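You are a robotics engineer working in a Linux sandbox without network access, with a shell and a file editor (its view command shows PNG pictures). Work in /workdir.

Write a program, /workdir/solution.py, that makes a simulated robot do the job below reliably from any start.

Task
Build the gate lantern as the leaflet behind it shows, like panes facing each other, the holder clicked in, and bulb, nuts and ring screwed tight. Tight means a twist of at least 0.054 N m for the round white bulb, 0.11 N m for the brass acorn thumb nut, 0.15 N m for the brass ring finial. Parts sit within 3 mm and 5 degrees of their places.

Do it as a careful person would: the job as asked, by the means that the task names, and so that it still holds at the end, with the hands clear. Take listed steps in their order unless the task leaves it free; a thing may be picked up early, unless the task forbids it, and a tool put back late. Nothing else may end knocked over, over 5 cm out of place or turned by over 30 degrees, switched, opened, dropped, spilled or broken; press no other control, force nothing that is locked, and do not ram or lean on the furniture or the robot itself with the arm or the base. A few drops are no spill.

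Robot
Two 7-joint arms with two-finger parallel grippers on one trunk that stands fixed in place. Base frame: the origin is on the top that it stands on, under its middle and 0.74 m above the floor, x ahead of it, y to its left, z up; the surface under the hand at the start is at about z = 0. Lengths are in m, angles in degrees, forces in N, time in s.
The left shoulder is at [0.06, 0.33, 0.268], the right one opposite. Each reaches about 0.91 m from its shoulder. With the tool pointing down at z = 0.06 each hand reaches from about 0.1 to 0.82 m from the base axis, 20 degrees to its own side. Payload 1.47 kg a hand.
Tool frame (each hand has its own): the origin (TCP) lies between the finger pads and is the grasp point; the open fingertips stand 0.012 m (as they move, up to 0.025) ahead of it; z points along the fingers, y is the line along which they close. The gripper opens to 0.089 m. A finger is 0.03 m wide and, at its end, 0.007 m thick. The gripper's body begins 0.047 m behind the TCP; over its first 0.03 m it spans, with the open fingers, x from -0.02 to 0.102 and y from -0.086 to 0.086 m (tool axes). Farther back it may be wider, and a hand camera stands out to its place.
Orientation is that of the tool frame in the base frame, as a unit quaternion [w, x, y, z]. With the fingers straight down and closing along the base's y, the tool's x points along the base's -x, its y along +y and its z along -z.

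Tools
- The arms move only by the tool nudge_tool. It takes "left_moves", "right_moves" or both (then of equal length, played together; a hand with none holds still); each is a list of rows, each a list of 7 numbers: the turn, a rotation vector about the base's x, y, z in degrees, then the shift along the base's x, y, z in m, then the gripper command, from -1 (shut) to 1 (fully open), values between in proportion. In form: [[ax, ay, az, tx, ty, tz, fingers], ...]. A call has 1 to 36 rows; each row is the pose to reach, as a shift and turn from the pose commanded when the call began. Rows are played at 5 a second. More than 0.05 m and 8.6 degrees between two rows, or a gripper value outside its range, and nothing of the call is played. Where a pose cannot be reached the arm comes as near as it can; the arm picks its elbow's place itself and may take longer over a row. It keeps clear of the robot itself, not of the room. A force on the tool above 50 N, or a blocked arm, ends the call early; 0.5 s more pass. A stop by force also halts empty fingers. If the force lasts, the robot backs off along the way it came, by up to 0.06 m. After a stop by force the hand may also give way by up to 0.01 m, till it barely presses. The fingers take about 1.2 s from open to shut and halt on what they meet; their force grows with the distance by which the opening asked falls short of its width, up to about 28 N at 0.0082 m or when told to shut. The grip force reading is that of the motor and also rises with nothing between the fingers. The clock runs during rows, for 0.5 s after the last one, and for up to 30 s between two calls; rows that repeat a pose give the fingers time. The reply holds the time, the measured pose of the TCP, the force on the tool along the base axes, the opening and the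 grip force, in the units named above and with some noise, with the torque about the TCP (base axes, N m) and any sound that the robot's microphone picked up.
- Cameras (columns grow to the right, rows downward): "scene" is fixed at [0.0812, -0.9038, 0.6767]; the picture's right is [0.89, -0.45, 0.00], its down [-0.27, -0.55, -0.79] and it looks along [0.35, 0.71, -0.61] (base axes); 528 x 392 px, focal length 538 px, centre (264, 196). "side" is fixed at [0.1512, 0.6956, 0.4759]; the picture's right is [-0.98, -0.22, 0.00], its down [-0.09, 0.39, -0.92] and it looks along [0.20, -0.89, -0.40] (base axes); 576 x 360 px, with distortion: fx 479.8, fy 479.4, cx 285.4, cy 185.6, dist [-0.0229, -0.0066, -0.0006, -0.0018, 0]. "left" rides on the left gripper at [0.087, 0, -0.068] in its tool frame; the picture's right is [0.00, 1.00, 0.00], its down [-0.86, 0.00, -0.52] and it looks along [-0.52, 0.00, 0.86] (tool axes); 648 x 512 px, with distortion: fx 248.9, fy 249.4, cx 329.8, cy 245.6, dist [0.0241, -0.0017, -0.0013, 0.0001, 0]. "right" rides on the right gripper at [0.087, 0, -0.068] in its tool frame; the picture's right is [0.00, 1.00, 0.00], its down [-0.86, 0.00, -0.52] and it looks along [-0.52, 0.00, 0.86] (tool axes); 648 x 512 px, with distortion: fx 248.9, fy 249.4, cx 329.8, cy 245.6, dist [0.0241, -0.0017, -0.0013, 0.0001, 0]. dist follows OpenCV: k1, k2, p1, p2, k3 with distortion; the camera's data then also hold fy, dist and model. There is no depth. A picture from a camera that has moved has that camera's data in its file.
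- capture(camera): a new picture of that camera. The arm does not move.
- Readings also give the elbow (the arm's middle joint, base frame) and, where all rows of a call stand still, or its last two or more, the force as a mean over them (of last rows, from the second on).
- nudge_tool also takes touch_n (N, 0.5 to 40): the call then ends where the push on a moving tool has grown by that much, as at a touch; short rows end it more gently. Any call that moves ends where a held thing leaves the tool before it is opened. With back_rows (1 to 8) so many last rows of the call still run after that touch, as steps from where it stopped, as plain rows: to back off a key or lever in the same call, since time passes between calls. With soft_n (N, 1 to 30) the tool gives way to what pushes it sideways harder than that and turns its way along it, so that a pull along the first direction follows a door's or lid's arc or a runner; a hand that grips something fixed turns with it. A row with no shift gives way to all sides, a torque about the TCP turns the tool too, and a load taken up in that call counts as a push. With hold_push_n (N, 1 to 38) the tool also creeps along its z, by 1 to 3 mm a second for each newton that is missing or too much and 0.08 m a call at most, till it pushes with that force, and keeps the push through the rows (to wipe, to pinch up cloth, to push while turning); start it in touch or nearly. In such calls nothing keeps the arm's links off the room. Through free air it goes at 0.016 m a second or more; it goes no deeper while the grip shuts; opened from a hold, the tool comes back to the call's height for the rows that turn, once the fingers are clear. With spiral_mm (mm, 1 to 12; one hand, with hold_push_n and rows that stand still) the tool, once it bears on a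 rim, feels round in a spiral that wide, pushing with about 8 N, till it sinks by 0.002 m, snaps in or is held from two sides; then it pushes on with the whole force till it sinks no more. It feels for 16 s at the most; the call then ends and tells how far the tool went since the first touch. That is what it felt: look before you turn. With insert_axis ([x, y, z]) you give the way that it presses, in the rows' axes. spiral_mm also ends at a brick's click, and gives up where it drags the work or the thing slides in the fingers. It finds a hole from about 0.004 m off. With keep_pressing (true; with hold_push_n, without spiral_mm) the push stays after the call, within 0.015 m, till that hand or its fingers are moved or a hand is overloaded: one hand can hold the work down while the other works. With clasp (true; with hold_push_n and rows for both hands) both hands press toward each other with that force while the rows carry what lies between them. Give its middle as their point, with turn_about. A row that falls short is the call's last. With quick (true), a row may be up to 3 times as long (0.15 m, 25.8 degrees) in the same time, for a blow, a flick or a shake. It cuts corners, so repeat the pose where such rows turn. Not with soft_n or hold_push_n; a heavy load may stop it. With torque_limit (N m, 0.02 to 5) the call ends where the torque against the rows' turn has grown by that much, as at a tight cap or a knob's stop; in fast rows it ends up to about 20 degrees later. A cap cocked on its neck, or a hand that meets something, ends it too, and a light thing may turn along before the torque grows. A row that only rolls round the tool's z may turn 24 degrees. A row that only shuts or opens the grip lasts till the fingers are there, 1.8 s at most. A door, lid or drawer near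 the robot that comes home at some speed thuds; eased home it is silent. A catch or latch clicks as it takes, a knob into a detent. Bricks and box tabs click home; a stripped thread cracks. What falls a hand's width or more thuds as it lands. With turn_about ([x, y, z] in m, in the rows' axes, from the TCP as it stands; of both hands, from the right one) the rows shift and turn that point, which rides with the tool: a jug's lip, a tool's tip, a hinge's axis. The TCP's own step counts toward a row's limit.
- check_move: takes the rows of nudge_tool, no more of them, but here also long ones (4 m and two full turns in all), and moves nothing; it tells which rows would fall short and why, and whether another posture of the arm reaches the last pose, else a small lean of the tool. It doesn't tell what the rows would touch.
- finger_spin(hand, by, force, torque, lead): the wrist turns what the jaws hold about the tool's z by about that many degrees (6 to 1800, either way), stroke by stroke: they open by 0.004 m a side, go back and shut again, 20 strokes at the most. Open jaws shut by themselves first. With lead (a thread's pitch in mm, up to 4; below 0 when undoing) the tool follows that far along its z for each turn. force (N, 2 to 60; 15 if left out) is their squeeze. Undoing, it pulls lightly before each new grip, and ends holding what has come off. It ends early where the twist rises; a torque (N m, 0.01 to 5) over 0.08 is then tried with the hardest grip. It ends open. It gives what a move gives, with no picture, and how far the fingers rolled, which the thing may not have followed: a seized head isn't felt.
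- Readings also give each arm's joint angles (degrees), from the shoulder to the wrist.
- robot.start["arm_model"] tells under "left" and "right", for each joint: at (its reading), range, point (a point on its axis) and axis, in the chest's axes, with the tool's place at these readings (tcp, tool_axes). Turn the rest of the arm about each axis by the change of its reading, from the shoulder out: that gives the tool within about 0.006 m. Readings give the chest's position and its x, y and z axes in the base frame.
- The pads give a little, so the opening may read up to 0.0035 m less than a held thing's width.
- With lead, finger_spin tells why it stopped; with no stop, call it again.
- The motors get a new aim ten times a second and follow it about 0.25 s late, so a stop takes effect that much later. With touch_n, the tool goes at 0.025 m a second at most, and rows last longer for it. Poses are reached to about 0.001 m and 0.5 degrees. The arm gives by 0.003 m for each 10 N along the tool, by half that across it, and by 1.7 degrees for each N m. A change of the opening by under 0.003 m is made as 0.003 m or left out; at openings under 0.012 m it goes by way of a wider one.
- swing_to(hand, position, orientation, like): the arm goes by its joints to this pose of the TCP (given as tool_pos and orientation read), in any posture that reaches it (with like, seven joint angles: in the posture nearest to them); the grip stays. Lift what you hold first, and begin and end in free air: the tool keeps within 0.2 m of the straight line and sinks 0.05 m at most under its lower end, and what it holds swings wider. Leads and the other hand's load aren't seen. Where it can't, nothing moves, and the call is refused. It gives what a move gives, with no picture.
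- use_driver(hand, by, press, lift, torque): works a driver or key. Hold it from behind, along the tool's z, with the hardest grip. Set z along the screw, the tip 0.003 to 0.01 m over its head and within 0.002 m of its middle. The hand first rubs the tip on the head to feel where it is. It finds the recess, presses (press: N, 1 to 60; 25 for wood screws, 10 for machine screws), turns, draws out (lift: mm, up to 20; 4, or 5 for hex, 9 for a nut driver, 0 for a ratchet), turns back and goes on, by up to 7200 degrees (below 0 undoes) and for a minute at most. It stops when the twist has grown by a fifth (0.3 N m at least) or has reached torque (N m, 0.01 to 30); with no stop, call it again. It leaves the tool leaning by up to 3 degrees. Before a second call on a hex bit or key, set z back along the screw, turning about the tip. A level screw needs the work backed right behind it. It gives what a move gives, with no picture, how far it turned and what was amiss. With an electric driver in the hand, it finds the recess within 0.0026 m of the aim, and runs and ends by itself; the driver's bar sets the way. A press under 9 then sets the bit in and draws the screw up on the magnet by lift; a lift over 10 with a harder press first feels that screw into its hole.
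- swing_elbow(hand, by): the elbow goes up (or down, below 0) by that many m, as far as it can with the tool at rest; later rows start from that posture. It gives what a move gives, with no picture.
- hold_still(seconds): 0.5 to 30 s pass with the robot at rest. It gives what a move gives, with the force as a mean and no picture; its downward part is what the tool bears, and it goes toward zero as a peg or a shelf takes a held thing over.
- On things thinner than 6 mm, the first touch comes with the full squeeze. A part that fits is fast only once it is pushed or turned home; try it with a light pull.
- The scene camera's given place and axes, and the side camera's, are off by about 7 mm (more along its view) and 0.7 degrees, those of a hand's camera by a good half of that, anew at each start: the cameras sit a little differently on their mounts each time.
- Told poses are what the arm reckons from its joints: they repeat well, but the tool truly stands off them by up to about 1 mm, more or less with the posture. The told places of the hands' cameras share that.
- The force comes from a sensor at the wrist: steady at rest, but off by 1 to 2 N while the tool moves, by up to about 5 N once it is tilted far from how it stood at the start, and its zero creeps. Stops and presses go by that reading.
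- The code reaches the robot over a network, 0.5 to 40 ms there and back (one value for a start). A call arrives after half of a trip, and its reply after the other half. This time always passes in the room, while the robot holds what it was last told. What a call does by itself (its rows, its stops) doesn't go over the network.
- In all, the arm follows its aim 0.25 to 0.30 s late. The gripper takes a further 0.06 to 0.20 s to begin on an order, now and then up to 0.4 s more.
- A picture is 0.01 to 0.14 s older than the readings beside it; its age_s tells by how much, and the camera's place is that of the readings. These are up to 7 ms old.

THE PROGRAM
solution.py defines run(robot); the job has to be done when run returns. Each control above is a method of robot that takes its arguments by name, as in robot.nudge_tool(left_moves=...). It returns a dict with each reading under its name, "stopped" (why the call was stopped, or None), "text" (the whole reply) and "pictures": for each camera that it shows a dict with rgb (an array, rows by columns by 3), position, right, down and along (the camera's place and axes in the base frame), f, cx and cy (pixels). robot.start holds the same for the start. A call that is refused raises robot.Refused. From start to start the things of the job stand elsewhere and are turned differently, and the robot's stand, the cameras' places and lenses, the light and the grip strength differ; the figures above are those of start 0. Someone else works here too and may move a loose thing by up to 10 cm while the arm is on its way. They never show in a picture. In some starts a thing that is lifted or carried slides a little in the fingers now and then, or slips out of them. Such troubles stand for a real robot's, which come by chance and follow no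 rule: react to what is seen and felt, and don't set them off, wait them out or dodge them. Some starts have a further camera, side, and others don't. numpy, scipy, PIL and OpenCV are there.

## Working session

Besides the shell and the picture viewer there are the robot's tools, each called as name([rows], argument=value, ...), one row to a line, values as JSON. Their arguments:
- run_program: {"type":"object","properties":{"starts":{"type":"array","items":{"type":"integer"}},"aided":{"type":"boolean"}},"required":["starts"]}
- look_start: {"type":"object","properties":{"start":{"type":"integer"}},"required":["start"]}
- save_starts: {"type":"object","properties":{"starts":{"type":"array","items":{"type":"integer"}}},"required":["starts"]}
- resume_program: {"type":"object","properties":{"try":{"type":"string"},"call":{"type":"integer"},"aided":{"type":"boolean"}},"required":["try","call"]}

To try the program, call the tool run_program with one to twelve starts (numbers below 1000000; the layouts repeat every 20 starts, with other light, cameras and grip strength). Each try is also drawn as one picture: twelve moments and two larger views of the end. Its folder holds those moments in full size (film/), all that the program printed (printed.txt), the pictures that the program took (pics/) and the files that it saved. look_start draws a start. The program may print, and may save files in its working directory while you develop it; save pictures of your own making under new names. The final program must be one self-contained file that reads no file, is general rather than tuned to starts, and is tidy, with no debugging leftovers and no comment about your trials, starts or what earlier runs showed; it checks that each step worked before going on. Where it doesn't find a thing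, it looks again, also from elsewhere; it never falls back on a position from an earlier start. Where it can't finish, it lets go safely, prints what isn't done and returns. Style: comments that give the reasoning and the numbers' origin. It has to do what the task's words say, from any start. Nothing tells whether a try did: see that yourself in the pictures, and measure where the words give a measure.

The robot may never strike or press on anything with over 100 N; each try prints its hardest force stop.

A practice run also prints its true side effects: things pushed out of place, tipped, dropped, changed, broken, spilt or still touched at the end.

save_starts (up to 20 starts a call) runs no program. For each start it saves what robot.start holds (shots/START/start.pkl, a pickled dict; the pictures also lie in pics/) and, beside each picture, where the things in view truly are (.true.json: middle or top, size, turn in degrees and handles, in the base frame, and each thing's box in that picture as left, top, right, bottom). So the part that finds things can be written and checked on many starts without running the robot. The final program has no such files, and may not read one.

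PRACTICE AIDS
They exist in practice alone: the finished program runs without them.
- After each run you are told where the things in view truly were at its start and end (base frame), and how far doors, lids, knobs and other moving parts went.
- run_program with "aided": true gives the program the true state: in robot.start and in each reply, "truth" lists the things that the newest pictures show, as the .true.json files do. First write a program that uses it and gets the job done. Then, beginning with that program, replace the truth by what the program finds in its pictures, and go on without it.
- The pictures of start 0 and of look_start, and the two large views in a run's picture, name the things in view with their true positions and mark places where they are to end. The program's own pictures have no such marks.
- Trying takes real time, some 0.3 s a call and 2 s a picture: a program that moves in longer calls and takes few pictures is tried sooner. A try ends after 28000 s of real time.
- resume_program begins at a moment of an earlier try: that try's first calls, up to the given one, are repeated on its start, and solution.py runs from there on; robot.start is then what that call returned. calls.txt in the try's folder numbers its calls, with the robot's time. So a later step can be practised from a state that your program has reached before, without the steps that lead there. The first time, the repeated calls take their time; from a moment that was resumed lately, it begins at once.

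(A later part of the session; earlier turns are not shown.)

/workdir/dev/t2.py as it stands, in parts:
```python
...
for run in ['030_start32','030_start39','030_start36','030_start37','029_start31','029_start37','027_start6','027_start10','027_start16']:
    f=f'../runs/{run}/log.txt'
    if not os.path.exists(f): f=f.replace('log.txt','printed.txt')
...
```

```bash
cd /workdir; cat src/35_parts.py src/40_finding.py src/45_grips.py
```

```text
# ---------------------------------------------------------------- the kit
# Sizes in mm, from outlines fitted to close pictures. A part's origin is the middle of its foot, z its way up.

BOARD = 12 * MM         # the parts lie on a board this thick, on the top that the robot stands on
ROD = 46                # the four rods stand this far from the middle along both axes
DECK = 18               # the base's upper face
ROD_TOP = 128


def circle(radius, z, n=12):
    a = np.arange(n) * 2 * np.pi / n
    return np.c_[radius * np.cos(a), radius * np.sin(a), np.full(n, z)]


def square(half, z):
    return np.array([turn(Z, a) @ (half, s * half, z) for a in (0, 90, 180, 270) for s in (-1, -0.5, 0, 0.5)])


def octagon(half, z):
    """The roof's outline: the sides that run along its spigot are the longer ones."""
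    return np.array([turn(Z, a) @ (half, s * 0.477 * half, z) for a in (0, 90, 180, 270) for s in (-1, 1)])


def arc(r, z, radius, degrees):
    return [(r + radius * np.cos(a), z + radius * np.sin(a)) for a in np.radians(degrees)]


class Kind:
    """A sort of thing. spots are points on or in it that show its colour; period is the turn about z after which
    it looks the same (0 if round); rests are the ways it can lie: (tilt about its y, height of its support)."""

    def __init__(self, name, mesh, colour, spots, period=0, rests=((0, 0),)):
        self.name, self.mesh, self.colour, self.period, self.rests = name, mesh, colour, period, rests
        self.spots = np.concatenate(spots) * MM
        self.skin = mesh.skin()
        self.height = self.skin[:, 2].max()
        self.middle = Z * self.height / 2
        self.bulk = self.skin.mean(0)       # near the centre of mass
        self.radius = np.linalg.norm(self.skin[:, :2], axis=1).max()

    def joined(self, other, T):
        both = copy.copy(self)
        both.mesh, both.skin = self.mesh + other.mesh.at(T), np.concatenate([self.skin, apply(T, other.skin)])
        return both

    def yaws_to_try(self, upright):
        """Turns round a first guess, in steps that move the farthest corner by about 2 mm."""
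        if upright and not self.period:
            return (0,)
        step = np.degrees(2 * MM / (self.radius if upright else max(self.radius, self.height / 2)))
        if upright and self in (POST, ROOF):        # their patches of colour tell nothing of their turn
            return np.arange(-45, 45, step)
        return step * (np.arange(-5, 5) if self.radius < 15 * MM else np.arange(-3, 4))

    def resting(self, tilt, support, yaw=0.0, xy=(0, 0)):
        R = turn(Z, yaw) @ turn(Y, tilt)
        return pose([*(xy - (R @ self.middle)[:2]), BOARD + support * MM - (self.skin @ R[2]).min()], R)


def post_outline():
    side = np.array([(9, -9), (9, -2.1), (5.6, -2.1), (5.6, 2.1), (9, 2.1)])
    return np.concatenate([side @ turn(Z, a)[:2, :2].T for a in (0, 90, 180, 270)])


CORNER = pose([ROD * MM, ROD * MM, 0])
LOOP = pose([0, 0, 27.3 * MM], turn(Y, 90))       # the finial's loop stands in its y-z plane

BASE = Kind('base', lathe([(0, 0), (65.5, 0), (65.5, 9), (59.5, 9), (59.5, DECK), (0, DECK)], 4)
            + fourfold(lathe([(2.4, DECK), (2.4, ROD_TOP - 1), (1.7, ROD_TOP), (0, ROD_TOP)], 16).at(CORNER))
            + lathe([(4.3, DECK), (4.3, 31), (3.5, 32), (0, 32)], 16),
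            'black', [square(57, 18), square(28, 18), square(14, 18)], 90)
HOLDER = Kind('lamp holder', lathe([(0, 14), (6, 14), (6, 0), (13, 0), (13, 44.5), (7.2, 44.5), (7.2, 28), (0, 28)]),
              'white', [circle(10, 44), circle(9, 30, 6), circle(9, 15, 6), circle(9, 2, 6)], rests=((0, 0), (90, 0)))
REFLECTOR = Kind('reflector', lathe([(13.5, 30), (27.3, 0), (29.3, 0), (17, 30), (17, 40), (13.5, 40), (13.5, 30)]),
                 'grey', [circle(15.2, 40, 20)])
BULB = Kind('bulb', lathe([(0, 0), (3, 0), (6.5, 3), (6.5, 15), (8.5, 20.4), (12.9, 32.4)]
                          + arc(0, 53.5, 20.5, range(-30, 91, 15))),
            'white', [circle(16, 54), circle(8, 38, 6), circle(8, 68, 6)], rests=((0, 0), (73, 0)))
STAND = Kind('bulb stand', lathe([(7.5, 0), (17.8, 0), (17.8, 15), (7.5, 15), (7.5, 0)]), 'brown', [circle(13, 15)])
POST = Kind('post', prism(post_outline(), 0, 95) + bore(2.8, 95),
            'black', [circle(7, z, 4) for z in (15, 40, 65, 90)], 90)
PANE_SPOTS = [[(x, 0, z) for x in range(-36, 37, 9) for z in (45, 70, 87)]]
AMBER = Kind('amber pane', box(-39.5, 39.5, -1.5, 1.5, 0, 88), 'amber', PANE_SPOTS, 180)
OPAL = Kind('opal pane', AMBER.mesh, 'white', PANE_SPOTS, 180)
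FRAME = Kind('top frame', lathe([(34, 3), (34, 0), (59, 0), (59, 6), (34, 6), (34, 3)], 4)
             + fourfold(bore(3.55, 6).at(CORNER)),
             'black', [square(56, 6), square(37, 6)], 90, rests=((0, 16), (0, 0)))
NUT = Kind('nut', lathe([(0, 0), (8.4, 0), (8.4, 10.5), (7.9, 12.5), (6.7, 14.3), (4.8, 15.8), (2.5, 16.7), (0, 17)], 24),
           'brass', [circle(6, 3, 6), circle(6, 11, 6)])
ROOF = Kind('roof', lathe([(28.3, 9), (28.3, 0), (31, 0), (33, 2.5), (33, 9)], 4)      # the spigot for the frame's opening
            + loft([octagon(0, 9), octagon(49.7, 9), octagon(49.7, 12.7), octagon(14.8, 36.3), octagon(0, 36.3)])
            + lathe([(12.9, 36.3), (12.9, 51.8), (0, 51.8)], 24) + lathe([(2.45, 51.8), (2.45, 67.8), (1.8, 68.8), (0, 68.8)], 16),
            'copper', [circle(46, 13, 16), circle(28, 25), circle(9, 45, 6)], 90)
DISC = Kind('rain disc', lathe([(3, 5), (3, 0), (24, 0), (24, 7), (3, 10), (3, 5)]),
            'black', [circle(21, 7, 16), circle(11, 7, 8)], rests=((0, 10), (0, 0)))
RING = Kind('ring finial', lathe([(0, 8), (2.6, 8), (2.6, 1.5), (4.2, 0), (12.9, 0), (12.9, 11), (0, 11)], 24)
            + lathe(arc(14.1, 0, 3.25, np.arange(0, 383, 22.5)), 28).at(LOOP),
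            'brass', [circle(10, 5, 8), apply(LOOP, circle(15, 0, 14) * MM) / MM], 180,
            rests=((0, 0), (105, 0), (105, -12), (130, -12), (150, -12)))


class Thing:
    def __init__(self, kind, T, merit=1.0):
        self.kind, self.T, self.merit = kind, T, merit

    @property
    def mesh(self):
        return self.kind.mesh.at(self.T)

    @property
    def skin(self):
        return apply(self.T, self.kind.skin)

    @property
    def middle(self):
        return apply(self.T, self.kind.middle)

    @property
    def upright(self):
        return angle_between(self.T[:3, 2], Z) < 12


# ---------------------------------------------------------------- finding things

LIKE = 0.33     # outlines that fit reach a likeness of 0.45 to 0.8, chance matches seldom 0.3
WIDE_BORE = 7.1     # with its countersink the holder's bore for the bulb looks 7.3 mm in radius, that for the stub 6.6


def best_views(views, thing, n=5):
    """The nearest views that show most of the thing."""
    points = thing.skin[::25]
    showing = [view for view in views if view.sees(points).mean() > 0.6]
    return sorted(showing, key=lambda view: np.linalg.norm(view.eye - thing.middle))[:n]


def refine(thing, views, search=4, yaws=(0,), blockers=()):
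    """Slide and turn the thing on its support to where it looks best, then fit its pose."""
    kind, shifts = thing.kind, patch(search, 1)
    turned = [moved(thing.T, np.array([0, 0, 0, 0, 0, yaw]), pose(thing.middle)) for yaw in yaws]
    scores = np.array([likeness(kind.mesh, T, views, shifts, blockers) for T in turned])
    i, j = np.unravel_index(scores.argmax(), scores.shape)
    T = shifted(turned[i], shifts[j])
    # What stands is level and at its support's height; what lies may lean on an edge.
    if thing.upright:
        spread = (4, 4, 0.05, 0.01, 0.01, 6 if kind.period else 0.01)
    else:
        spread = (4, 4, 3, 10, 10, 10) if kind is RING else (4, 4, 0.3, 0.3, 0.3, 10)
    reaches = (4, 3, 2, 1.5) if thing.upright else (5, 4, 3, 3, 2, 2, 1.5)
    T = fit(kind.mesh, T, views, pose(apply(T, kind.middle)), spread, blockers, reaches=reaches)
    return Thing(kind, T, likeness(kind.mesh, T, views, blockers=blockers)[0])


class Survey:
    """Views of the work top, and for each place and height the share of them in which it has a given colour."""
    CELL = 2 * MM

    def __init__(self, views, corner=(0.1, -0.65), size=(0.55, 1.15)):
        self.views, self.corner = views, np.array(corner)
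        self.grid = np.stack(np.meshgrid(*(np.arange(0, s, self.CELL) for s in size), indexing='ij'), -1) + corner
        self.votes, self.colour, self.masks = {}, None, []

    def vote(self, colour, z):
        z = 3 * round(z / MM / 3)
        if (colour, z) not in self.votes:
            if colour != self.colour:
                self.colour = colour
                self.masks = [(np.dstack([view.colour(colour), view.free]) * 255 * view.free[..., None]).astype(np.uint8)
                              for view in self.views]
            coarse = np.dstack([self.grid[::4, ::4], np.full(self.grid[::4, ::4].shape[:2], z * MM)])
            both = 0
            for view, mask in zip(self.views, self.masks):
                # Where the view shows each place, and its say there: near views count most.
                say = np.exp(-(np.linalg.norm(coarse - view.eye, axis=2) / 0.25) ** 2) / 255
                uv, say = (cv2.warpAffine(a.astype(np.float32), 4 * np.eye(2, 3), self.grid.shape[1::-1])
                           for a in (view.project(coarse), say))
                both = both + cv2.remap(mask, uv, None, cv2.INTER_LINEAR) * say[..., None]
            self.votes[colour, z] = both[..., 0] / (both[..., 1] + 0.03)
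        return self.votes[colour, z]

    def footprint(self, things):
        taken = np.zeros(self.grid.shape[:2], np.uint8)
        for thing in things:
            cells = ((thing.skin[:, 1::-1] - self.corner[::-1]) / self.CELL).round().astype(np.int32)
            cv2.fillConvexPoly(taken, cv2.convexHull(cells), 1)
        return taken > 0

    def board(self):
        """The board's outline: the least rectangle round the wood's largest patch, with what stands on it."""
        wood = ndimage.binary_opening(self.vote('wood', BOARD) > 0.5, iterations=2)
        labels = ndimage.label(ndimage.binary_closing(wood, iterations=4))[0]
        largest = labels == np.bincount(labels[labels > 0]).argmax()
        centre, size, yaw = cv2.minAreaRect((self.grid[largest] / MM).astype(np.float32))
        if abs(wrap(yaw, 180)) > 45:
            size, yaw = size[::-1], yaw + 90
        return pose([*np.array(centre) * MM, BOARD], turn(Z, wrap(yaw, 180))), np.array(size) * MM / 2

    def guesses(self, kind, barred, n):
        """For each way of resting, the places and turns at which most of the kind's spots have its colour."""
        for tilt, support in kind.rests:
            period = 360 if tilt else kind.period
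            yaws = np.arange(0, period, min(np.degrees(6 * MM / kind.radius), 15)) if period else [0]
            best, which = np.zeros((2, *barred.shape), np.float32)
            for yaw in yaws:
                score = sum(np.roll(self.vote(kind.colour, spot[2]) * ~barred, -(spot[:2] / self.CELL).round().astype(int), (0, 1))
                            for spot in apply(kind.resting(tilt, support, yaw), kind.spots)) * ~barred / len(kind.spots)
                which[score > best], best = yaw, np.maximum(best, score)
            peaks = np.argwhere((best == ndimage.maximum_filter(best, 9)) & (best > max(0.15, 0.35 * best.max())))
            for cell in sorted(map(tuple, peaks), key=lambda c: -best[c])[:n]:
                yield Thing(kind, kind.resting(tilt, support, which[cell], self.grid[cell]), best[cell])

    def find(self, kind, count=1, others=(), barred=False, least=LIKE):
        """The best matches by colour and outline that overlap neither each other nor the other things."""
        guesses = list(self.guesses(kind, self.footprint(others) | barred, count + 7))
        rough = [likeness(kind.mesh, guess.T, best_views(self.views, guess, 3), patch(6, 1.5)).max() for guess in guesses]
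        matches = []
        for i in np.argsort([-(0.2 + look) * guess.merit for look, guess in zip(rough, guesses)])[:count + 4]:
            views = best_views(self.views, guesses[i])
            match = refine(guesses[i], views, 7, kind.yaws_to_try(guesses[i].upright))
            match.merit *= ramp(guesses[i].merit, -0.3, 0.6)
            matches.append(match)
        found = []
        for match in sorted(matches, key=lambda m: -m.merit):
            if all(np.linalg.norm((match.middle - other.middle)[:2]) > 15 * MM for other in found):
                found.append(match)
        self.matches = matches
        return [match for match in found[:count] if match.merit > least]


def mouth(view, T):
    """The radius (mm) of the dark bore in the top of a holder at about T: where the mean light on circles round its
    middle is half way up. Blur does not shift that. The middle is where dark inside and light outside differ most."""
    radii = np.arange(3, 11, 0.5)
    circles = np.array([circle(radius, 44, 24) for radius in radii]) * MM + patch(3, 0.25)[:, None, None]
    light = sample(view.smooth, view.project(apply(T, circles))).mean((2, 3))
    light = light[(light[:, -6:].mean(1) - light[:, :7].mean(1)).argmax()]
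    return radii[-1] + 0.25 - 0.5 * ramp(light, light[:3].mean(), light[-2:].mean()).sum()


def wood_colour(views):
    """The commonest colour of the work area in front of the robot, which the board covers."""
    area = patch(120, 8) * [1, 2, 1] + [0.35, -0.05, BOARD]
    return np.median(np.concatenate([sample(view.smooth, view.project(area[view.sees(area)])) for view in views]), 0)


def calibrate(views, base):
    """The camera mount's error, from views of the base with the wrist turned different ways: only the true
    mount puts the base in one and the same place, level and on the board, in all of them."""
    marks = np.array([(x, y, z) for x in (-ROD, ROD) for y in (-ROD, ROD) for z in (DECK, ROD_TOP)]) * MM
    seen = []
    for view in views:
        # The mount is off by up to 12 mm, most of all along the line of sight.
        shifts = patch(12, 1.5)
        starts = [shifted(base.T, unit(base.middle - view.eye) * depth * MM) for depth in range(-12, 13, 3)]
        scores = [likeness(BASE.mesh, T, [view], shifts) for T in starts]
        fits = [fit(BASE.mesh, shifted(starts[i], shifts[scores[i].argmax()]), [view], pose(base.middle), (3, 3, 3, 1, 1, 1))
                for i in np.argsort(-np.max(scores, 1))[:3]]
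        T = max(fits, key=lambda T: likeness(BASE.mesh, T, [view])[0])
        seen.append(apply(inv(view.T) @ T, marks))

    def misfit(x):
        mount = moved(np.eye(4), x[:6], np.eye(4))
        places = apply(moved(base.T, np.array([x[6], x[7], 0, 0, 0, x[8]]), base.T), marks)
        errors = [apply(view.told @ mount, points) - places for view, points in zip(views, seen)]
        return np.r_[np.ravel(errors) / MM, x[:3] / 5, x[3:6] / 0.5]      # mounts are off by some 4 mm and 0.4 degrees

    x = least_squares(misfit, np.zeros(9), loss='soft_l1').x
    return moved(np.eye(4), x[:6], np.eye(4)), np.abs(misfit(x)[:-6]).mean()


# ---------------------------------------------------------------- where to take hold

ROOMY = 6 * MM      # more clearance than this makes no grip better

# The fingertips' height over the foot, the width held, the facings that come to the same, and the shift to the side.
ROUND, SQUARE = range(0, 360, 15), (0, 90, 180, 270)
HOLDS = {HOLDER: (27, 26, ROUND, 0), REFLECTOR: (30, 34, ROUND, 0), BULB: (45, 41, ROUND, 0), POST: (72, 18, SQUARE, 0),
         AMBER: (68, 3, (0, 180), 0), OPAL: (68, 3, (0, 180), 0), FRAME: (1.2, 25, SQUARE, 46.5),
         NUT: (2.5, 17, ROUND, 0), ROOF: (39, 26, ROUND, 0), DISC: (1.5, 48, ROUND, 0), RING: (21, 6.9, (90, 270), 0)}


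class Grip:
    """A hold on a part: the tool's pose in the part's frame, the width between the pads, and how wide they come."""

    def __init__(self, tool, width, play=10 * MM, merit=0.0, makeshift=False):
        self.tool, self.width, self.merit, self.makeshift = tool, width, merit, makeshift
        self.opening = min(max(width + play, 14 * MM), WIDEST)      # under 12 mm the fingers go by way of wider
        self.straight = self

    def reach(self, kind):
        """How far the fingertips go past the part's nearest point."""
        return fingertip(self.opening) - apply(inv(self.tool), kind.skin)[:, 2].min()


def clearance(tool, grip, points):
    """The least distance from the points to the room that the gripper sweeps as it comes along its z and shuts."""
    p = (apply(inv(tool), points) / MM).astype(np.float32)
    p[:, 1] = np.abs(p[:, 1])
    p = p[(p[:, 0] > -70) & (p[:, 0] < 120) & (p[:, 1] < 105) & (p[:, 2] < 38)]
    both = np.array([gripper_boxes(grip.opening), gripper_boxes(grip.width)], np.float32)
    least = 12.0
    for low, high in zip(both[..., ::2].min(0), both[..., 1::2].max(0)):
        near = p[p[:, 2] < high[2] + least]
        if high[1] > 0 and len(near):
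            gap = np.maximum(np.maximum(low * [1, 1, 0] - [0, 0, 1e3] - near, near - high), 0)
            least = min(least, np.sqrt((gap * gap).sum(1).min()))
    return least * MM


def fitting_grips(kind, leans=(0,)):
    """Holds with the tool along the part's axis, as it is to be put in. At the ends of the arm's reach the tool
    leans about the pads' line; their lower corners then stay as high as before, and come nearer to the part."""
    tip, width, facings, aside = HOLDS[kind]
    for facing, side, play in itertools.product(facings, {aside, -aside}, (12, 7)):
        for lean in leans:
            along = np.sign(lean) * min(abs(lean) / 3, 7)
            T = pose(down(facing)[:, 1] * side * MM + Z * tip * MM, down(facing) @ turn(Y, lean))
            T = raised(T @ pose(X * along * MM), (15 - abs(along)) * np.sin(np.radians(abs(lean))) * MM)
            grip = Grip(backed(T, fingertip(width * MM)), width * MM, play * MM, (0.3 * (play - 12) - 0.1 * abs(lean)) * MM)
            grip.straight = straight = straight if lean else grip
            yield grip


def passing_grips(thing):
    """Holds from above on a part that does not stand, for passing it to the other hand. The pads close across its
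    axis and must meet it along a line, or it would swivel between them. Leaning the tool keeps a finger off what
    lies close by; with the camera towards the foot, the other hand has most room."""
    kind = thing.kind
    rolls = (0,) if kind in (POST, AMBER, OPAL) else (0, -12, 12, -24, 24)
    for flip, lean, roll in itertools.product((0, 180), (0, -15, 15, -30, 30), rolls):
        R = turn(Z, roll) @ thing.T[:3, :3].T @ down(heading(thing.T[:3, 2]) + flip) @ turn(Y, lean)
        for height, depth in itertools.product(np.arange(-9 * MM, kind.height / 2, 3 * MM), (2.5, 4.5, 7)):
            tip = pose(Z * height + R[:, 2] * depth * MM, R)
            x, y, ahead = apply(inv(tip), kind.skin).T / MM
            half = np.abs(y[(np.abs(x) < 16.5) & (ahead < 1.5)]).max(initial=0)
            met = kind.skin[(np.abs(x) < 14.5) & (ahead < -1) & (np.abs(y) > half - 0.5), 2]
            if len(met) and np.ptp(met) > 6 * MM:
                merit = 0.2 * min(np.ptp(met) / MM, 20) + 0.4 * depth - 0.04 * (abs(lean) + abs(roll)) + flip / 90
                for play in (12, 7, 4):
                    yield Grip(backed(tip, fingertip(2 * half * MM)), 2 * half * MM, play * MM, (merit - 12 / play) * MM)


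def makeshift_grips(thing):
    """Holds from above that serve only to move a part to where it can be taken properly. The pads close round its
    bulk, best where it is narrowest, and reach 6 mm past its widest line if the ground allows."""
    skin, bulk = thing.skin, apply(thing.T, thing.kind.bulk)
    for facing, along in itertools.product(range(0, 360, 10), (0, -8, 8)):
        T = pose(bulk, down(facing)) @ pose(X * along * MM)
        x, y, z = apply(inv(T), skin).T
        y, z = y[np.abs(x) < 14 * MM], z[np.abs(x) < 14 * MM]
        if len(y) and np.ptp(y) < WIDEST - 6 * MM:
            widest = max(z[side > side.max() - 0.5 * MM].min() for side in (y, -y))
            depth = min(widest + 6 * MM, z.min() + 45 * MM, bulk[2] - skin[:, 2].min() - 1 * MM)
            tool = inv(thing.T) @ T @ pose([0, (y.min() + y.max()) / 2, depth - fingertip(np.ptp(y))])
            for play in (12, 6):
                yield Grip(tool, np.ptp(y), play * MM, (0.3 * play - 0.2 * abs(along)) * MM - 0.5 * np.ptp(y), makeshift=True)


def taking_over(kind, first):
    """The holds with which a second hand can take a part from the first, and the room between the two hands,
    whichever of them comes or goes. With their pads crossed, each hand sets the part straight in one way."""
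    for grip in fitting_grips(kind):
        if abs(grip.tool[:3, 1] @ first.tool[:3, 1]) < (0.6 if kind.period else 0.14):
            room = min(clearance(a.tool, a, apply(b.tool, gripper_points(b.width))) for a, b in ((grip, first), (first, grip)))
            if room > 3 * MM:
                yield grip, min(room, ROOMY)
```

```bash
cd /workdir; cat src/50_hand.py src/60_site.py; cat dev/harness.py dev/r3.py dev/r4.py dev/build.py dev/ed.py dev/lib.py
```

```text
# ---------------------------------------------------------------- one arm

class Trouble(Exception):
    """A step went wrong in a way that a fresh look and another attempt may mend."""


class Hand:
    """Rows count from the commanded pose, which is never told, so it is kept here as aim.
    Poses are those that the hand camera's place implies: they scatter less than the tool's readings."""

    def __init__(self, robot, name, hands):
        self.robot, self.name, self.hands = robot, name, hands
        self.side = 1 if name == 'left' else -1
        self.shoulder = np.array(robot.start['arm_model'][name]['point'][0][:2]) + robot.start['chest position'][:2]
        self.mount, self.wood, self.bias = np.eye(4), None, np.zeros(3)
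        self.read(robot.start)
        self.aim, self.command = self.T, WIDEST
        self.load = None

    def read(self, reply):
        w, x, y, z = reply[self.name + '_orientation']
        self.T = pose(reply[self.name + '_tool_pos'] + self.bias, Rotation.from_quat([x, y, z, w]).as_matrix())
        self.force = np.array(reply[self.name + '_wrist_force'])
        self.moment = np.array(reply[self.name + '_moment'])
        self.opening = reply[self.name + '_opening']
        self.elbow = reply[self.name + '_elbow'][2]

    def call(self, tool, **arguments):
        try:
            self.reply = getattr(self.robot, tool)(**arguments)
        except self.robot.Refused as refusal:
            raise Trouble(f'{tool} was refused: {refusal}')
        for hand in self.hands:
            hand.read(self.reply)
        return self.reply

    @property
    def p(self):
        return self.T[:3, 3]

    def roll(self, T):
        """The wrist's turn from the middle of its range, where the camera points away from the shoulder."""
        return wrap(lean_and_facing(T[:3, :3])[1] - heading(T[:2, 3] - self.shoulder))

    def strain(self, T):
        """0 for an easy pose; over 1 near the end of the wrist's turn (150 degrees) or of the reach: the wrist gets
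        0.69 m from the shoulder, and, with the elbow folded, within 0.15 m of it only at a height of 0.3 m."""
        wrist = T[:3, 3] - 0.215 * T[:3, 2]
        out = np.linalg.norm(wrist[:2] - self.shoulder)
        return max((self.roll(T) / 150) ** 4, (out / 0.69) ** 16, (0.21 / (out + 0.62 * (wrist[2] - 0.215))) ** 12)

    def rows(self, poses):
        fingers = float(np.clip(2 * self.command / WIDEST - 1, -1, 1))
        return [[*map(float, rotvec(T[:3, :3] @ self.aim[:3, :3].T)), *map(float, T[:3, 3] - self.aim[:3, 3]), fingers]
                for T in poses]

    def play(self, poses, **options):
        """Run through the poses; returns why that stopped early, or None."""
        for k in range(0, len(poses), 36):
            part = poses[k:k + 36]
            reply = self.call('nudge_tool', **{self.name + '_moves': self.rows(part)}, **options)
            self.aim = self.T if reply['stopped'] else part[-1]
            self.check_load()
            if reply['stopped']:
                return reply['stopped']
        return None

    def check_load(self):
        load = self.load
        if load and self.opening < max(load.grip.width - 4.5 * MM, 0.4 * load.grip.width):
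            self.load = None
            raise Trouble(f'the {load.kind.name} slipped out of the fingers')

    def line(self, start, goal, step=0.045):
        """Poses from start to goal; the wrist turns the way that keeps it inside its range."""
        (lean0, _), (lean1, _) = lean_and_facing(start[:3, :3]), lean_and_facing(goal[:3, :3])
        p0, p1, roll0, roll1 = start[:3, 3], goal[:3, 3], self.roll(start), self.roll(goal)
        if abs(wrap(roll1 - roll0)) < 30:
            roll1 = roll0 + wrap(roll1 - roll0)
        azimuth0 = heading(p0[:2] - self.shoulder)
        spin = roll1 - roll0 + wrap(heading(p1[:2] - self.shoulder) - azimuth0)
        n = int(np.ceil(max(np.linalg.norm(p1 - p0) / step, (abs(spin) + np.linalg.norm(lean1 - lean0)) / 8, 1)))
        return [pose(p0 + s * (p1 - p0), turn(lean0 + s * (lean1 - lean0), 1) @ down(azimuth0 + roll0 + s * spin))
                for s in np.arange(1, n + 1) / n]

    def go(self, *goals, step=0.045):
        """Move through free air, and make sure that the hand got there. It lags, so corners are given twice."""
        poses = []
        for goal in goals:
            poses += poses[-1:] + self.line(poses[-1] if poses else self.aim, goal, step)
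        stop = self.play(poses)
        off = goals[-1] @ inv(self.T)
        if stop or np.linalg.norm(self.p - goals[-1][:3, 3]) > 4 * MM or np.linalg.norm(rotvec(off[:3, :3])) > 2:
            self.aim = self.T
            raise Trouble(f'the {self.name} hand did not get to {goals[-1][:3, 3].round(3)}: {stop}')

    def feel(self, *legs, touch=4.0):
        """Move by legs of (goal, step for each row) till something is touched; True if so."""
        poses = []
        for goal, step in legs:
            poses += self.line(poses[-1] if poses else self.aim, goal, step)
        return self.play(poses, touch_n=touch) is not None

    def press(self, line, most=30):
        """Push down along the vertical through a pose, some 3 N more at each step, till a catch is heard.
        The arm's give also carries the tool sideways and tips it, so each step takes that back."""
        zero, clicked = self.force[2], False
        for _ in range(20):
            error = (line[:3, 3] - self.p) * [1, 1, 0]
            self.play([pose(self.aim[:3, 3] + error - 2 * MM * Z, line[:3, :3] @ self.T[:3, :3].T @ self.aim[:3, :3])])
            pushed_home, clicked = clicked, clicked or 'snap' in self.reply['text'] or 'click' in self.reply['text']
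            if pushed_home or self.force[2] - zero > most:
                break
        self.play([raised(line, self.p[2] - line[2, 3])] * 2)
        return clicked

    def lift_elbow(self):
        """Left to itself the elbow sinks from its top height of 0.56 m, till the forearm meets the trunk."""
        if self.elbow < 0.45:
            self.call('swing_elbow', hand=self.name, by=0.56 - self.elbow)
            self.check_load()

    def wait(self, T):
        """Come to rest at this pose."""
        self.play([T] * 3)

    def fingers(self, opening):
        self.command = opening
        self.play([self.aim])

    def squeeze(self, width):
        """The fingers give their whole force when asked for 9 mm less than the width."""
        self.fingers(width - 9 * MM if width > 22 * MM else 0)

    def look(self):
        view = View(self.robot.capture(camera=self.name)['pictures'][self.name], self.mount, self.opening)
        view.wood = self.wood
        self.bias = self.bias + view.tool[:3, 3] - self.p
        self.aim = self.T = view.tool
        return view


# ---------------------------------------------------------------- what stands where

class Seat:
    """A part's place on the base (mm). At entry above it the part first meets its guide; at caught it is on it.
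    window is how far off it may be there and still go on; centre names a part with play that it sits on."""

    def __init__(self, kind, x, y, z, entry, caught, yaw=0, window=(1, 1), centre=None):
        self.kind, self.T, self.centre = kind, pose(np.array([x, y, z]) * MM, turn(Z, yaw)), centre
        self.entry, self.caught, self.window = entry * MM, caught * MM, np.array(window) * MM


HOME = 2.2 * MM         # parts that are home are seen within 1 mm of their height; the task allows 3 mm
CORNERS = [(ROD, ROD), (ROD, -ROD), (-ROD, -ROD), (-ROD, ROD)]
FRAME_TOP = DECK + 95 + 6
# In the leaflet's order.
SEATS = [Seat(HOLDER, 0, 0, DECK, 14, 10.5),
         Seat(REFLECTOR, 0, 0, DECK, 45, 8, window=(1.5, 1.5)),
         Seat(BULB, 0, 0, DECK + 27, 18, 11),
         *(Seat(POST, x, y, DECK, 110, 105) for x, y in CORNERS),
         *(Seat(AMBER, 0, y, DECK + 6, 89, 85, 0, (0.9, 0.55)) for y in (ROD, -ROD)),
         *(Seat(OPAL, x, 0, DECK + 6, 89, 85, 90, (0.9, 0.55)) for x in (ROD, -ROD)),
         Seat(FRAME, 0, 0, FRAME_TOP - 6, 15, 11),
         *(Seat(NUT, x, y, FRAME_TOP, 9, 7.9) for x, y in CORNERS),
         Seat(ROOF, 0, 0, FRAME_TOP - 6, 6.7, 3, window=(1.2, 1.2), centre=FRAME),
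         Seat(DISC, 0, 0, FRAME_TOP + 46, 17, 12, centre=ROOF),
         Seat(RING, 0, 0, FRAME_TOP + 57.3, 7.5, 7, centre=ROOF)]


class Thread:
    """Pitch (mm) and turns; the twists (N m) that mean seated and tight; the degrees a row and those of the last turn."""

    def __init__(self, pitch, turns, seated, tight, pace, last):
        self.pitch, self.length = pitch * MM, turns * pitch * MM
        self.seated, self.tight, self.pace, self.last = seated, tight, pace, last


THREADS = {BULB: Thread(2.7, 3, 0.05, 0.054, 2, 4), NUT: Thread(0.8, 6, 0.07, 0.11, 3, 120), RING: Thread(0.8, 6, 0.08, 0.15, 1.5, 6)}

# Large and plain things come first: their footprints are then barred to the others.
SEARCH_ORDER = (FRAME, ROOF, POST, DISC, AMBER, BULB, OPAL, HOLDER, REFLECTOR, RING, NUT)
# What carries a part at the start stays behind: a rack, two blocks, a peg.
CARRIERS = {AMBER: box(-32, 32, -9, 9, 0, 22), OPAL: box(-32, 32, -9, 9, 0, 22),
            POST: lathe([(2, 0), (2, 35), (0, 35)], 8), FRAME: box(-17, 17, 37, 56, -16, 0) + box(-17, 17, -56, -37, -16, 0),
            DISC: lathe([(3, -10), (3, 14), (0, 14)]) + lathe([(14, -10), (14, 0), (0, 0)])}


class Site:
    def __init__(self, survey, base_pose):
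        self.filled, self.loose = {}, []
        self.board, self.half = survey.board()
        self.lantern = Thing(BASE, base_pose)
        # The leaflet leans back from 15 mm behind the board, 0.56 m for each m of height.
        z, y = np.meshgrid(np.arange(0, 0.27, 0.008), np.arange(-self.half[1], self.half[1], 0.008))
        self.fixtures = apply(self.board, np.c_[self.half[0] + 0.015 + 0.56 * z.ravel(), y.ravel(), z.ravel() - BOARD])
        self.grid = survey.grid
        self.plugs = survey.vote('vivid', 6 * MM) > 0.4

    def beyond_board(self, points):
        """How far each point lies outside the board's edges, across its depth and its length."""
        return np.abs(apply(inv(self.board), points)[..., :2]) - self.half

    def ground(self, near):
        """Points on what lies flat round a place: the bare top, the board, and leads' plugs, as high as the board."""
        close = np.abs(self.grid - near[:2]).max(2) < 55 * MM
        points = np.c_[self.grid[close], np.zeros(close.sum())]
        pins = ndimage.binary_dilation(self.plugs, iterations=4)       # bare metal, 8 mm long and 8 mm up
        points[:, 2] = np.where((self.beyond_board(points).max(1) < 1 * MM) | self.plugs[close], BOARD, pins[close] * 8 * MM)
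        return points

    def obstacles(self, near, but=None):
        points = np.concatenate([self.fixtures, self.lantern.skin] + [t.skin for t in self.loose if t is not but])
        return points[np.linalg.norm(points[:, :2] - near[:2], axis=1) < 0.22]

    @property
    def top(self):
        return self.lantern.skin[:, 2].max()

    def wanted(self, kind):
        return sum(seat.kind is kind and seat not in self.filled for seat in SEATS)

    def find_lantern(self, survey):
        """The base is loose too. It looks the same every quarter turn, so the least turn is taken."""
        lantern = self.lantern
        for guess in [lantern] + survey.find(BASE):
            yaw = heading(lantern.T[:3, 0])
            T = pose(guess.T[:3, 3], turn(Z, yaw + wrap(heading(guess.T[:3, 0]) - yaw, 90)))
            seen = refine(Thing(lantern.kind, T), best_views(survey.views, guess), 6, (-4, -2, 0, 2, 4))
            if seen.merit > LIKE:
                lantern.T = seen.T
                return
        raise Trouble('the base is not in sight')

    def on_guide(self, views):
        """The best match for the next part anywhere on its guide, or on top of it."""
        seat = next(seat for seat in SEATS if seat not in self.filled)
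        kind, home, blockers = seat.kind, self.lantern.T @ self.place(seat), [self.lantern.mesh]
        yaws = np.arange(0, 180, 10) if kind is RING else (-8, -4, 0, 4, 8) if kind.period else (0,)
        heights = np.r_[np.arange(0, min(seat.entry, 20 * MM), 2 * MM), seat.entry - 1 * MM]
        tries = [raised(home, height) @ pose(R=turn(Z, yaw)) for height in heights for yaw in yaws]
        shifts = patch(8, 1)
        scores = np.array([likeness(kind.mesh, T, views, shifts, blockers) for T in tries])
        i, j = np.unravel_index(scores.argmax(), scores.shape)
        T = shifted(tries[i], shifts[j])
        T = fit(kind.mesh, T, views, T, (2, 2, 2, 2, 2, 4 if kind.period else 0.01), blockers, reaches=(3, 2, 1.5, 1.5))
        thing = Thing(kind, T, likeness(kind.mesh, T, views, blockers=blockers)[0])
        print('  on guide', kind.name, ((T - home)[:3, 3] / MM).round(1), round(apart(T, home), 1), round(thing.merit, 2))
        return [thing] if thing.merit > LIKE else []

    def take_stock(self, survey, rivals=()):
        """Find all parts that are not yet built in: on the board if they are there, else anywhere but the leaflet."""
        flat = np.dstack([survey.grid, np.zeros(survey.grid.shape[:2])])
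        leaflet = apply(inv(self.board), flat)[..., 0] > self.half[0] + 15 * MM
        off_board = self.beyond_board(flat).max(-1)
        self.loose = []
        for kind in SEARCH_ORDER:
            found = []
            for barred in (off_board > (50 * MM if kind is RING else 0), False):
                missing = self.wanted(kind) - len(found)
                if missing:
                    found += survey.find(kind, missing, [self.lantern] + self.loose + found, leaflet | barred)
            found += [thing for thing in rivals if thing.kind is kind]
            self.loose += sorted(found, key=lambda thing: -thing.merit)[:self.wanted(kind)]
        print('  stock', [(t.kind.name[:4], float(round(t.merit, 2))) for t in self.loose])

    def height_over(self, seat, thing):
        """How far up the seat's guide the thing is; infinite if it is not on it."""
        T = inv(self.lantern.T @ self.place(seat)) @ thing.T
        askew = max(angle_between(T[:3, 2], Z), 0 if thing.kind in THREADS or not thing.kind.period
                    else abs(wrap(heading(T[:3, 0]), thing.kind.period)))
        return T[2, 3] if np.linalg.norm(T[:2, 3]) < 2.6 * MM and askew < (8 if thing.kind in THREADS else 4) else np.inf

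    def part_for(self, seat):
        """One that is on the lantern already, else a well seen one near the robot."""
        things = [thing for thing in self.loose if thing.kind is seat.kind]
        if not things:
            raise Trouble(f'no {seat.kind.name} is in sight')
        return max(things, key=lambda thing: (np.linalg.norm((thing.T - self.lantern.T)[:2, 3]) < 0.08,
                                              min(thing.merit, 0.5) - 0.1 * thing.middle[0]))

    def note_carriers(self, survey):
        stands = survey.find(STAND, 1, [self.lantern] + [t for t in self.loose if t.kind is not BULB])
        carriers = [apply(pose(t.T[:3, 3], turn(Z, wrap(heading(t.T[:3, 0]), t.kind.period or 360))), CARRIERS[t.kind].skin())
                    for t in self.loose if t.kind in CARRIERS]
        self.fixtures = np.concatenate([self.fixtures, *(stand.skin for stand in stands), *carriers])

    def free_spots(self, size, near):
        """Places on the board for a thing of this radius, first near ones with room for the fingers.
        The gripper's body is wider, and needs 30 mm more from what is tall."""
        places = apply(self.board, patch(400, 10))
        places = places[self.beyond_board(places).max(1) < -size - 5 * MM]
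        points = np.concatenate([self.fixtures, self.lantern.skin] + [t.skin for t in self.loose])
        low, tall = (cKDTree(p[:, :2]).query(places[:, :2])[0] for p in (points, points[points[:, 2] > 0.06]))
        room = np.minimum(np.minimum(low, tall - 0.03), size + 0.035)
        return places[np.argsort(0.05 * np.linalg.norm(places - near, axis=1) - room)]

    def place(self, seat):
        """The seat's pose on the base, shifted with the part that it sits on."""
        return shifted(seat.T, sum((T[:3, 3] * [1, 1, 0] for other, T in self.filled.items() if other.kind is seat.centre), 0))

    def fill(self, seat, T):
        """Add the part to the lantern's model, level and home, but shifted and turned as in this pose on the base."""
        self.filled[seat] = T = pose([*T[:2, 3], seat.T[2, 3]], turn(Z, heading(T[:3, 0])))
        self.lantern = Thing(self.lantern.kind.joined(seat.kind, T), self.lantern.T)
import pickle, os, time, traceback, sys
class Proxy:
    def __init__(s,robot,n=0): s.r=robot; s.start=robot.start; s.Refused=robot.Refused; s.n=n; s.verbose=True
    def __getattr__(s,name):
        if name.startswith('__'): raise AttributeError(name)
        def f(**kw):
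            s.n+=1
            rep=getattr(s.r,name)(**kw)
            if name=='capture': print(f'   [{s.n}] capture {kw["camera"]}'); return rep
            if name=='check_move': print(f'   [{s.n}] check',rep['text'][:300].replace('\n',' ')); return rep
            h=kw.get('hand') or ('left' if 'left_moves' in kw else 'right')
            opts={k:v for k,v in kw.items() if not k.endswith('moves') and k!='hand'}
            rows=kw.get(h+'_moves'); known=('time','left_','right_','chest')
            extra=' '.join(l for l in rep['text'].split('\n') if l.strip() and not l.startswith(known) and 'joints allow' not in l)
            extra=extra.replace("the force on the tool changed by as much as was asked; the commanded pose now lies on the row's line, as far along as the tool got",'TOUCH').replace(' (left hand)','').replace(' (right hand)','')
            print(f'   [{s.n}] t={rep["time"]:.1f} {name[:5]} {h[0]} {len(rows) if rows else ""} {opts or ""} p={(np.array(rep[h+"_tool_pos"])*1000).round(1).tolist()} F={rep[h+"_wrist_force"]} Mz={rep[h+"_moment"][2]} w={rep[h+"_opening"]*1000:.1f}/{rep[h+"_grasp_force"]} j={np.round(rep[h+"_joint angles"]).astype(int).tolist()} ez={rep[h+"_elbow"][2]:.2f} {extra[:400]}')
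            if 'truth' in rep and BUILDER: watch(BUILDER[0],rep,h)
            return rep
        return f
BUILDER=[]; LAST={}
KEY={'lamp holder':'holder','reflector':'reflector','bulb':'white bulb','post':'post','amber pane':'amber','opal pane':'opal','top frame':'frame','nut':'nut','roof':'roof','rain disc':'disc','ring finial':'finial'}
def watch(b,rep,h):
    hand=[x for x in b.hands if x.name==h][0]; L=hand.load
    if 'DROP' in LAST and LAST['DROP'][0]>0:
        LAST['DROP'][0]-=1; tr=[t for t in rep['truth'] if KEY[LAST['DROP'][1]] in t['name']]
        if LAST['DROP'][0]%6==0: print('    FELL',[(t['centre'],t['yaw'],t['tilt']) for t in tr])
    if not L: LAST.pop(h,None); return
    w,x,y,z=rep[h+'_orientation']; T=pose(rep[h+'_tool_pos']+hand.bias,Rotation.from_quat([x,y,z,w]).as_matrix())
    tr=[t for t in rep['truth'] if KEY[L.kind.name] in t['name']]
    if 'left the tool' in rep['text']: LAST['DROP']=[19,L.kind.name]; print('Trouble-DROP',L.kind.name,'tool',T[:3,3].round(3),'foot z',round((T@L.T)[2,3],3))
    if not tr: return
    mid=apply(T@L.T,L.kind.middle); t=min(tr,key=lambda t:np.linalg.norm(t['centre']-mid))
    if np.linalg.norm(t['centre']-mid)>0.03: return
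    off=apply(inv(T),t['centre'])/MM; tilt=t['tilt']-angle_between((T@L.T)[:3,2],Z)
    if h in LAST and LAST[h][0] is L and (abs(off-LAST[h][1])>(4.5,4.5,2)).any() and not L.on_guide+(L.kind in THREADS)==2: print('Trouble-SLIDE',L.kind.name,(off-LAST[h][1]).round(1),'tilt',t['tilt'],'foot z',round((T@L.T)[2,3],3))
    LAST[h]=(L,off)
KINDS={k.name:k for k in list(globals().values()) if isinstance(k,Kind)}
def save_state(b,robot,tag):
    s=b.site
    st=dict(n=robot.n,hands=[dict(mount=h.mount,wood=h.wood,bias=h.bias,aim=h.aim,command=h.command,load=h.load and (h.load.kind.name,h.load.grip.__dict__,h.load.T,h.load.home)) for h in b.hands],
      site=dict(board=s.board,half=s.half,fixtures=s.fixtures.astype(np.float32),plugs=np.packbits(s.plugs),shape=s.plugs.shape,T=s.lantern.T,loose=[(t.kind.name,t.T) for t in s.loose],filled=[(SEATS.index(q),T) for q,T in s.filled.items()]))
    pickle.dump(st,open(f'state_{tag}.pkl','wb')); print(f'STATE {tag} at call {robot.n}')
def load_state(b,st):
    for h,d in zip(b.hands,st['hands']):
        h.mount,h.wood,h.bias,h.aim,h.command=d['mount'],d['wood'],d['bias'],d['aim'],d['command']; h.read(h.robot.start)
        if d['load']:
            g=Grip(np.eye(4),0.01); g.__dict__.update(d['load'][1]); g.straight=g; h.load=Load(KINDS[d['load'][0]],g,(d['load']+(None,))[3]); h.load.T=d['load'][2]
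    d=st['site']; s=b.site=Site.__new__(Site); s.board,s.half,s.fixtures=d['board'],d['half'],d['fixtures']
    s.plugs=np.unpackbits(d['plugs'])[:d['shape'][0]*d['shape'][1]].reshape(d['shape'])>0; s.grid=Survey([]).grid
    s.lantern=Thing(BASE,d['T']); s.filled={}; s.loose=[Thing(KINDS[k],T) for k,T in d['loose']]
    for i,T in d['filled']: s.fill(SEATS[i],T)
_look=Hand.look
def look(self):
    aim,p=self.aim,self.p; v=_look(self)
    if 0: print('      cam-aim',((v.tool-aim)[:3,3]*1000).round(2),rotvec(v.tool[:3,:3]@aim[:3,:3].T).round(2),'bias',(self.bias*1000).round(2))
    LOOKS.append(dict(n=self.robot.n,hand=self.name,mount=self.mount,opening=self.opening,wood=self.wood,load=self.load and (self.load.kind.name,self.load.T)))
    pickle.dump(LOOKS,open('looks.pkl','wb'))
    return v
Hand.look=look; LOOKS=[]
def begin(robot):
    robot=Proxy(robot,STATE['n'] if STATE else 0); b=Builder(robot); BUILDER.append(b)
    if STATE: load_state(b,STATE)
    return robot,b

def instrument(b,robot):
    _fit,_fetch=b.fit_part,b.fetch
    def fit_part(seat):
        i=SEATS.index(seat); save_state(b,robot,f'{i}_{robot.n}'); print('== SEAT',i,seat.kind.name); return _fit(seat)
    b.fit_part=fit_part
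_run=run
_print=print; _LOG=open('log.txt','w',buffering=1)
def print(*a,**k):
    _print(*a,**k,file=_LOG)
    if a and isinstance(a[0],str) and a[0].startswith(('Trouble','GIVE','The ','Giving')): _print(*a,**k)
def run(robot):
    robot,b=begin(robot); instrument(b,robot)
    try:
        if not STATE: b.persist(b.get_bearings)
        for seat in SEATS:
            if seat not in b.site.filled: b.persist(b.fit_part,seat)
        print('The lantern is built.')
    except Trouble as t: print('GIVE UP',t)
    b.clear_hands()
def run(robot):
    robot,b=begin(robot); instrument(b,robot)
    try:
        b.look_again()
        for seat in [s for s in SEATS if s not in b.site.filled][:2]: b.persist(b.fit_part,seat)
        print('The steps are done.')
    except Trouble as t: print('GIVE UP',t)
"""build.py [dev_run.py [state.pkl]]"""
import glob,sys,base64,zlib
src=''.join(open(f).read() for f in sorted(glob.glob('/workdir/src/*.py')))
if len(sys.argv)>1:
    src+='\n\n'+open('/workdir/dev/harness.py').read()
    if len(sys.argv)>2: src+='\nimport base64,zlib\nSTATE=pickle.loads(zlib.decompress(base64.b64decode(%r)))\n'%base64.b64encode(zlib.compress(open(sys.argv[2],'rb').read()))
    else: src+='\nSTATE=None\n'
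    src+=open(sys.argv[1]).read()
open('/workdir/solution.py','w').write(src)
compile(src,'solution.py','exec')
def sub(f,a,b,n=1):
    f='/workdir/src/'+F[f]; s=open(f).read(); assert s.count(a)>=1,(f,a); open(f,'w').write(s.replace(a,b) if n==0 else s.replace(a,b,n))
def between(f,a,b,new):
    f='/workdir/src/'+F[f]; s=open(f).read(); i=s.index(a); j=s.index(b,i) if b else len(s); open(f,'w').write(s[:i]+new+s[j:])
import os
F={int(n[:2]):n for n in os.listdir('/workdir/src')}
import glob,pickle,json
import numpy as np, cv2
def load(upto='99'):
    ns={}
    src=''.join(open(f).read() for f in sorted(glob.glob('/workdir/src/*.py')) if f.split('/')[-1][:2]<=upto)
    exec(compile(src,'/workdir/solution.py','exec'),ns); return ns
def overlay(view,items,scale=4,crop=None,pad=12,size=None):
    """items: list of meshes (world)"""
    pts=[]
    for m in items:
        P=view.outline(m,[o for o in items if o is not m],spacing=1.5)[0]
        pts.append(view.project(P))
    allp=np.concatenate(pts)
    h,w=view.smooth.shape[:2]
    if crop is None:
        if len(allp)==0: crop=(0,0,w,h)
        else: crop=(max(0,int(allp[:,0].min())-pad),max(0,int(allp[:,1].min())-pad),min(w,int(allp[:,0].max())+pad),min(h,int(allp[:,1].max())+pad))
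    x0,y0,x1,y1=crop
    if size: scale=size/max(x1-x0,y1-y0)
    im=np.clip(255*(view.smooth[y0:y1,x0:x1,::-1]/255)**0.75,0,255).astype(np.uint8)
    im=cv2.resize(im,None,fx=scale,fy=scale,interpolation=cv2.INTER_CUBIC)
    for uv in allp:
        u,v=(uv-[x0,y0]+0.5)*scale-0.5
        cv2.circle(im,(int(round(u*16)),int(round(v*16))),12,(0,0,255) ,-1,cv2.LINE_AA,4)
    if size:
        out=np.zeros((size,size,3),np.uint8); out[:im.shape[0],:im.shape[1]]=im[:size,:size]; im=out
    return im
def grid(ims,cols):
    h=max(i.shape[0] for i in ims); w=max(i.shape[1] for i in ims)
    rows=(len(ims)+cols-1)//cols
    out=np.zeros((rows*h,cols*w,3),np.uint8)
    for k,i in enumerate(ims): out[k//cols*h:k//cols*h+i.shape[0],k%cols*w:k%cols*w+i.shape[1]]=i
    return out
def run_views(ns,run,most=None,only=None):
    """call number -> View for a run folder"""
    import os
    L=pickle.load(open(f'/workdir/runs/{run}/looks.pkl','rb'))
    fs=sorted((f for f in glob.glob(f'/workdir/runs/{run}/pics/*.json') if not os.path.basename(f).startswith('000') and 'true' not in f and ('left' in f or 'right' in f)),key=lambda f:int(os.path.basename(f).split('_')[0]))
    fs=fs[-len(L):] if len(fs)>len(L) else fs
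    out={}; final={l['hand']:l for l in L}
    for l,f in list(zip(L,fs))[:most]:
        if only and l['n'] not in only: continue
        pic=json.load(open(f)); pic['rgb']=cv2.imread(f[:-5]+'.png')[...,::-1]
        v=ns['View'](pic,final[l['hand']]['mount'],l['opening']); v.wood=final[l['hand']]['wood']; v.load=l['load']; v.hand=l['hand']; v.raw=pic['rgb']; out[l['n']]=v
    return out
def crop(v,P,half=0.04,size=400,gamma=0.7):
    c=v.project(P); r=half*249/max((np.linalg.inv(v.T)@np.r_[P,1])[2],0.04)
    A=np.float32([[size/(2*r),0,-(c[0]-r)*size/(2*r)],[0,size/(2*r),-(c[1]-r)*size/(2*r)]])
    im=cv2.warpAffine(np.ascontiguousarray(v.raw),A,(size,size),flags=cv2.INTER_CUBIC)
    return (255*(im[...,::-1]/255)**gamma).astype(np.uint8).copy(),A
def crop_over(v,P,meshes=(),half=0.04,size=400,held=False,blockers=()):
    im,A=crop(v,P,half,size)
    for m in meshes:
        for uv in v.project(v.outline(m,[o for o in meshes if o is not m]+list(blockers),held,spacing=1.5)[0]):
            u,w=A@np.r_[uv,1]; cv2.circle(im,(int(round(u*16)),int(round(w*16))),12,(0,0,255),-1,cv2.LINE_AA,4)
    return im
```

```bash
cd /workdir; ls runs | tr '\n' ' '; echo; grep -H "Trouble-SLIDE\|Trouble-DROP" runs/*/log.txt | sed 's#runs/##; s#/log.txt##' | cut -c1-150
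```

```text
002_start0 003_start0 004_start0 005_start0 006_start6 007_start0 007_start11 007_start14 007_start16 007_start17 007_start7 007_start8 007_start9 008_start9 009_start9 010_start9 011_start9 012_start9 013_start9 014_start9 015_start9 016_start9 017_start9 018_start9 019_start9 020_start9 021_start9 022_start9 023_start9 024_start9 025_start9 026_start9 027_start0 027_start10 027_start16 027_start6 028_start16 029_start21 029_start22 029_start23 029_start24 029_start25 029_start27 029_start28 029_start29 029_start31 029_start32 029_start37 029_start39 030_start21 030_start22 030_start23 030_start27 030_start28 030_start29 030_start32 030_start36 030_start37 030_start39 031_start7 032_start41 032_start42 032_start44 032_start45 032_start48 032_start52 032_start53 032_start57 032_start58 032_start59 
029_start28:Trouble-SLIDE amber pane [-2.2 -1.4 -0.7] tilt 0 foot z 0.149
029_start28:Trouble-SLIDE amber pane [-2.6 -0.2 -0.1] tilt 0 foot z 0.149
029_start28:Trouble-SLIDE opal pane [-3.5 -0.3 -0. ] tilt 0 foot z 0.15
029_start28:Trouble-SLIDE opal pane [-2.5  2.6  0.1] tilt 0 foot z 0.149
029_start31:Trouble-SLIDE bulb [-1.7  1.6  0.1] tilt 37 foot z 0.249
029_start31:Trouble-SLIDE post [-2.  -1.  -0.2] tilt 0 foot z 0.153
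029_start31:Trouble-SLIDE post [-2.4 -1.1  0.6] tilt 0 foot z 0.152
029_start31:Trouble-SLIDE nut [-1.   2.6 -0.5] tilt 0 foot z 0.152
029_start37:Trouble-SLIDE bulb [ 1.7  2.2 -0.6] tilt 1 foot z 0.086
029_start37:Trouble-SLIDE post [-2.2  1.   0.1] tilt 1 foot z 0.152
029_start37:Trouble-SLIDE amber pane [1.6 1.7 1. ] tilt 0 foot z 0.149
030_start21:Trouble-DROP amber pane tool [0.205 0.245 0.135] foot z 0.042
030_start29:Trouble-SLIDE lamp holder [-0.4 -1.  11.3] tilt 2 foot z 0.057
030_start32:Trouble-SLIDE lamp holder [-0.3  0.  -3.7] tilt 180 foot z 0.025
030_start32:Trouble-SLIDE lamp holder [ 0.4  0.1 -4.2] tilt 180 foot z 0.021
030_start32:Trouble-SLIDE bulb [-0.2 -0.6  4.1] tilt 1 foot z 0.087
030_start36:Trouble-SLIDE amber pane [-1.4 -2.   6.8] tilt 0 foot z 0.15
030_start37:Trouble-DROP post tool [0.205 0.054 0.139] foot z 0.042
030_start39:Trouble-SLIDE lamp holder [-1.1  0.9 -2.6] tilt 178 foot z 0.026
030_start39:Trouble-SLIDE lamp holder [ 0.2  0.1 -2.3] tilt 180 foot z 0.019
030_start39:Trouble-SLIDE bulb [ 0.1 -0.1  2.9] tilt 1 foot z 0.074
030_start39:Trouble-SLIDE bulb [-1.4  2.4  4.5] tilt 1 foot z 0.047
032_start41:Trouble-SLIDE post [-1.   0.9  2.8] tilt 0 foot z 0.152
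032_start41:Trouble-SLIDE top frame [-1.1  0.8  5.3] tilt 5 foot z 0.151
032_start41:Trouble-SLIDE top frame [ 0.7 -0.4 -3.1] tilt 0 foot z 0.122
032_start52:Trouble-DROP opal pane tool [0.415 0.195 0.135] foot z 0.042
032_start53:Trouble-SLIDE lamp holder [-1.2  0.1  9.8] tilt 2 foot z 0.056
032_start53:Trouble-DROP amber pane tool [0.395 0.246 0.134] foot z 0.042
032_start53:Trouble-SLIDE amber pane [0.1 1.2 2.2] tilt 0 foot z 0.149
032_start53:Trouble-DROP ring finial tool [ 0.441 -0.36   0.259] foot z 0.24
032_start58:Trouble-SLIDE opal pane [-0.4 -1.1  5.7] tilt 0 foot z 0.15
032_start58:Trouble-DROP nut tool [ 0.328 -0.136  0.202] foot z 0.173
```

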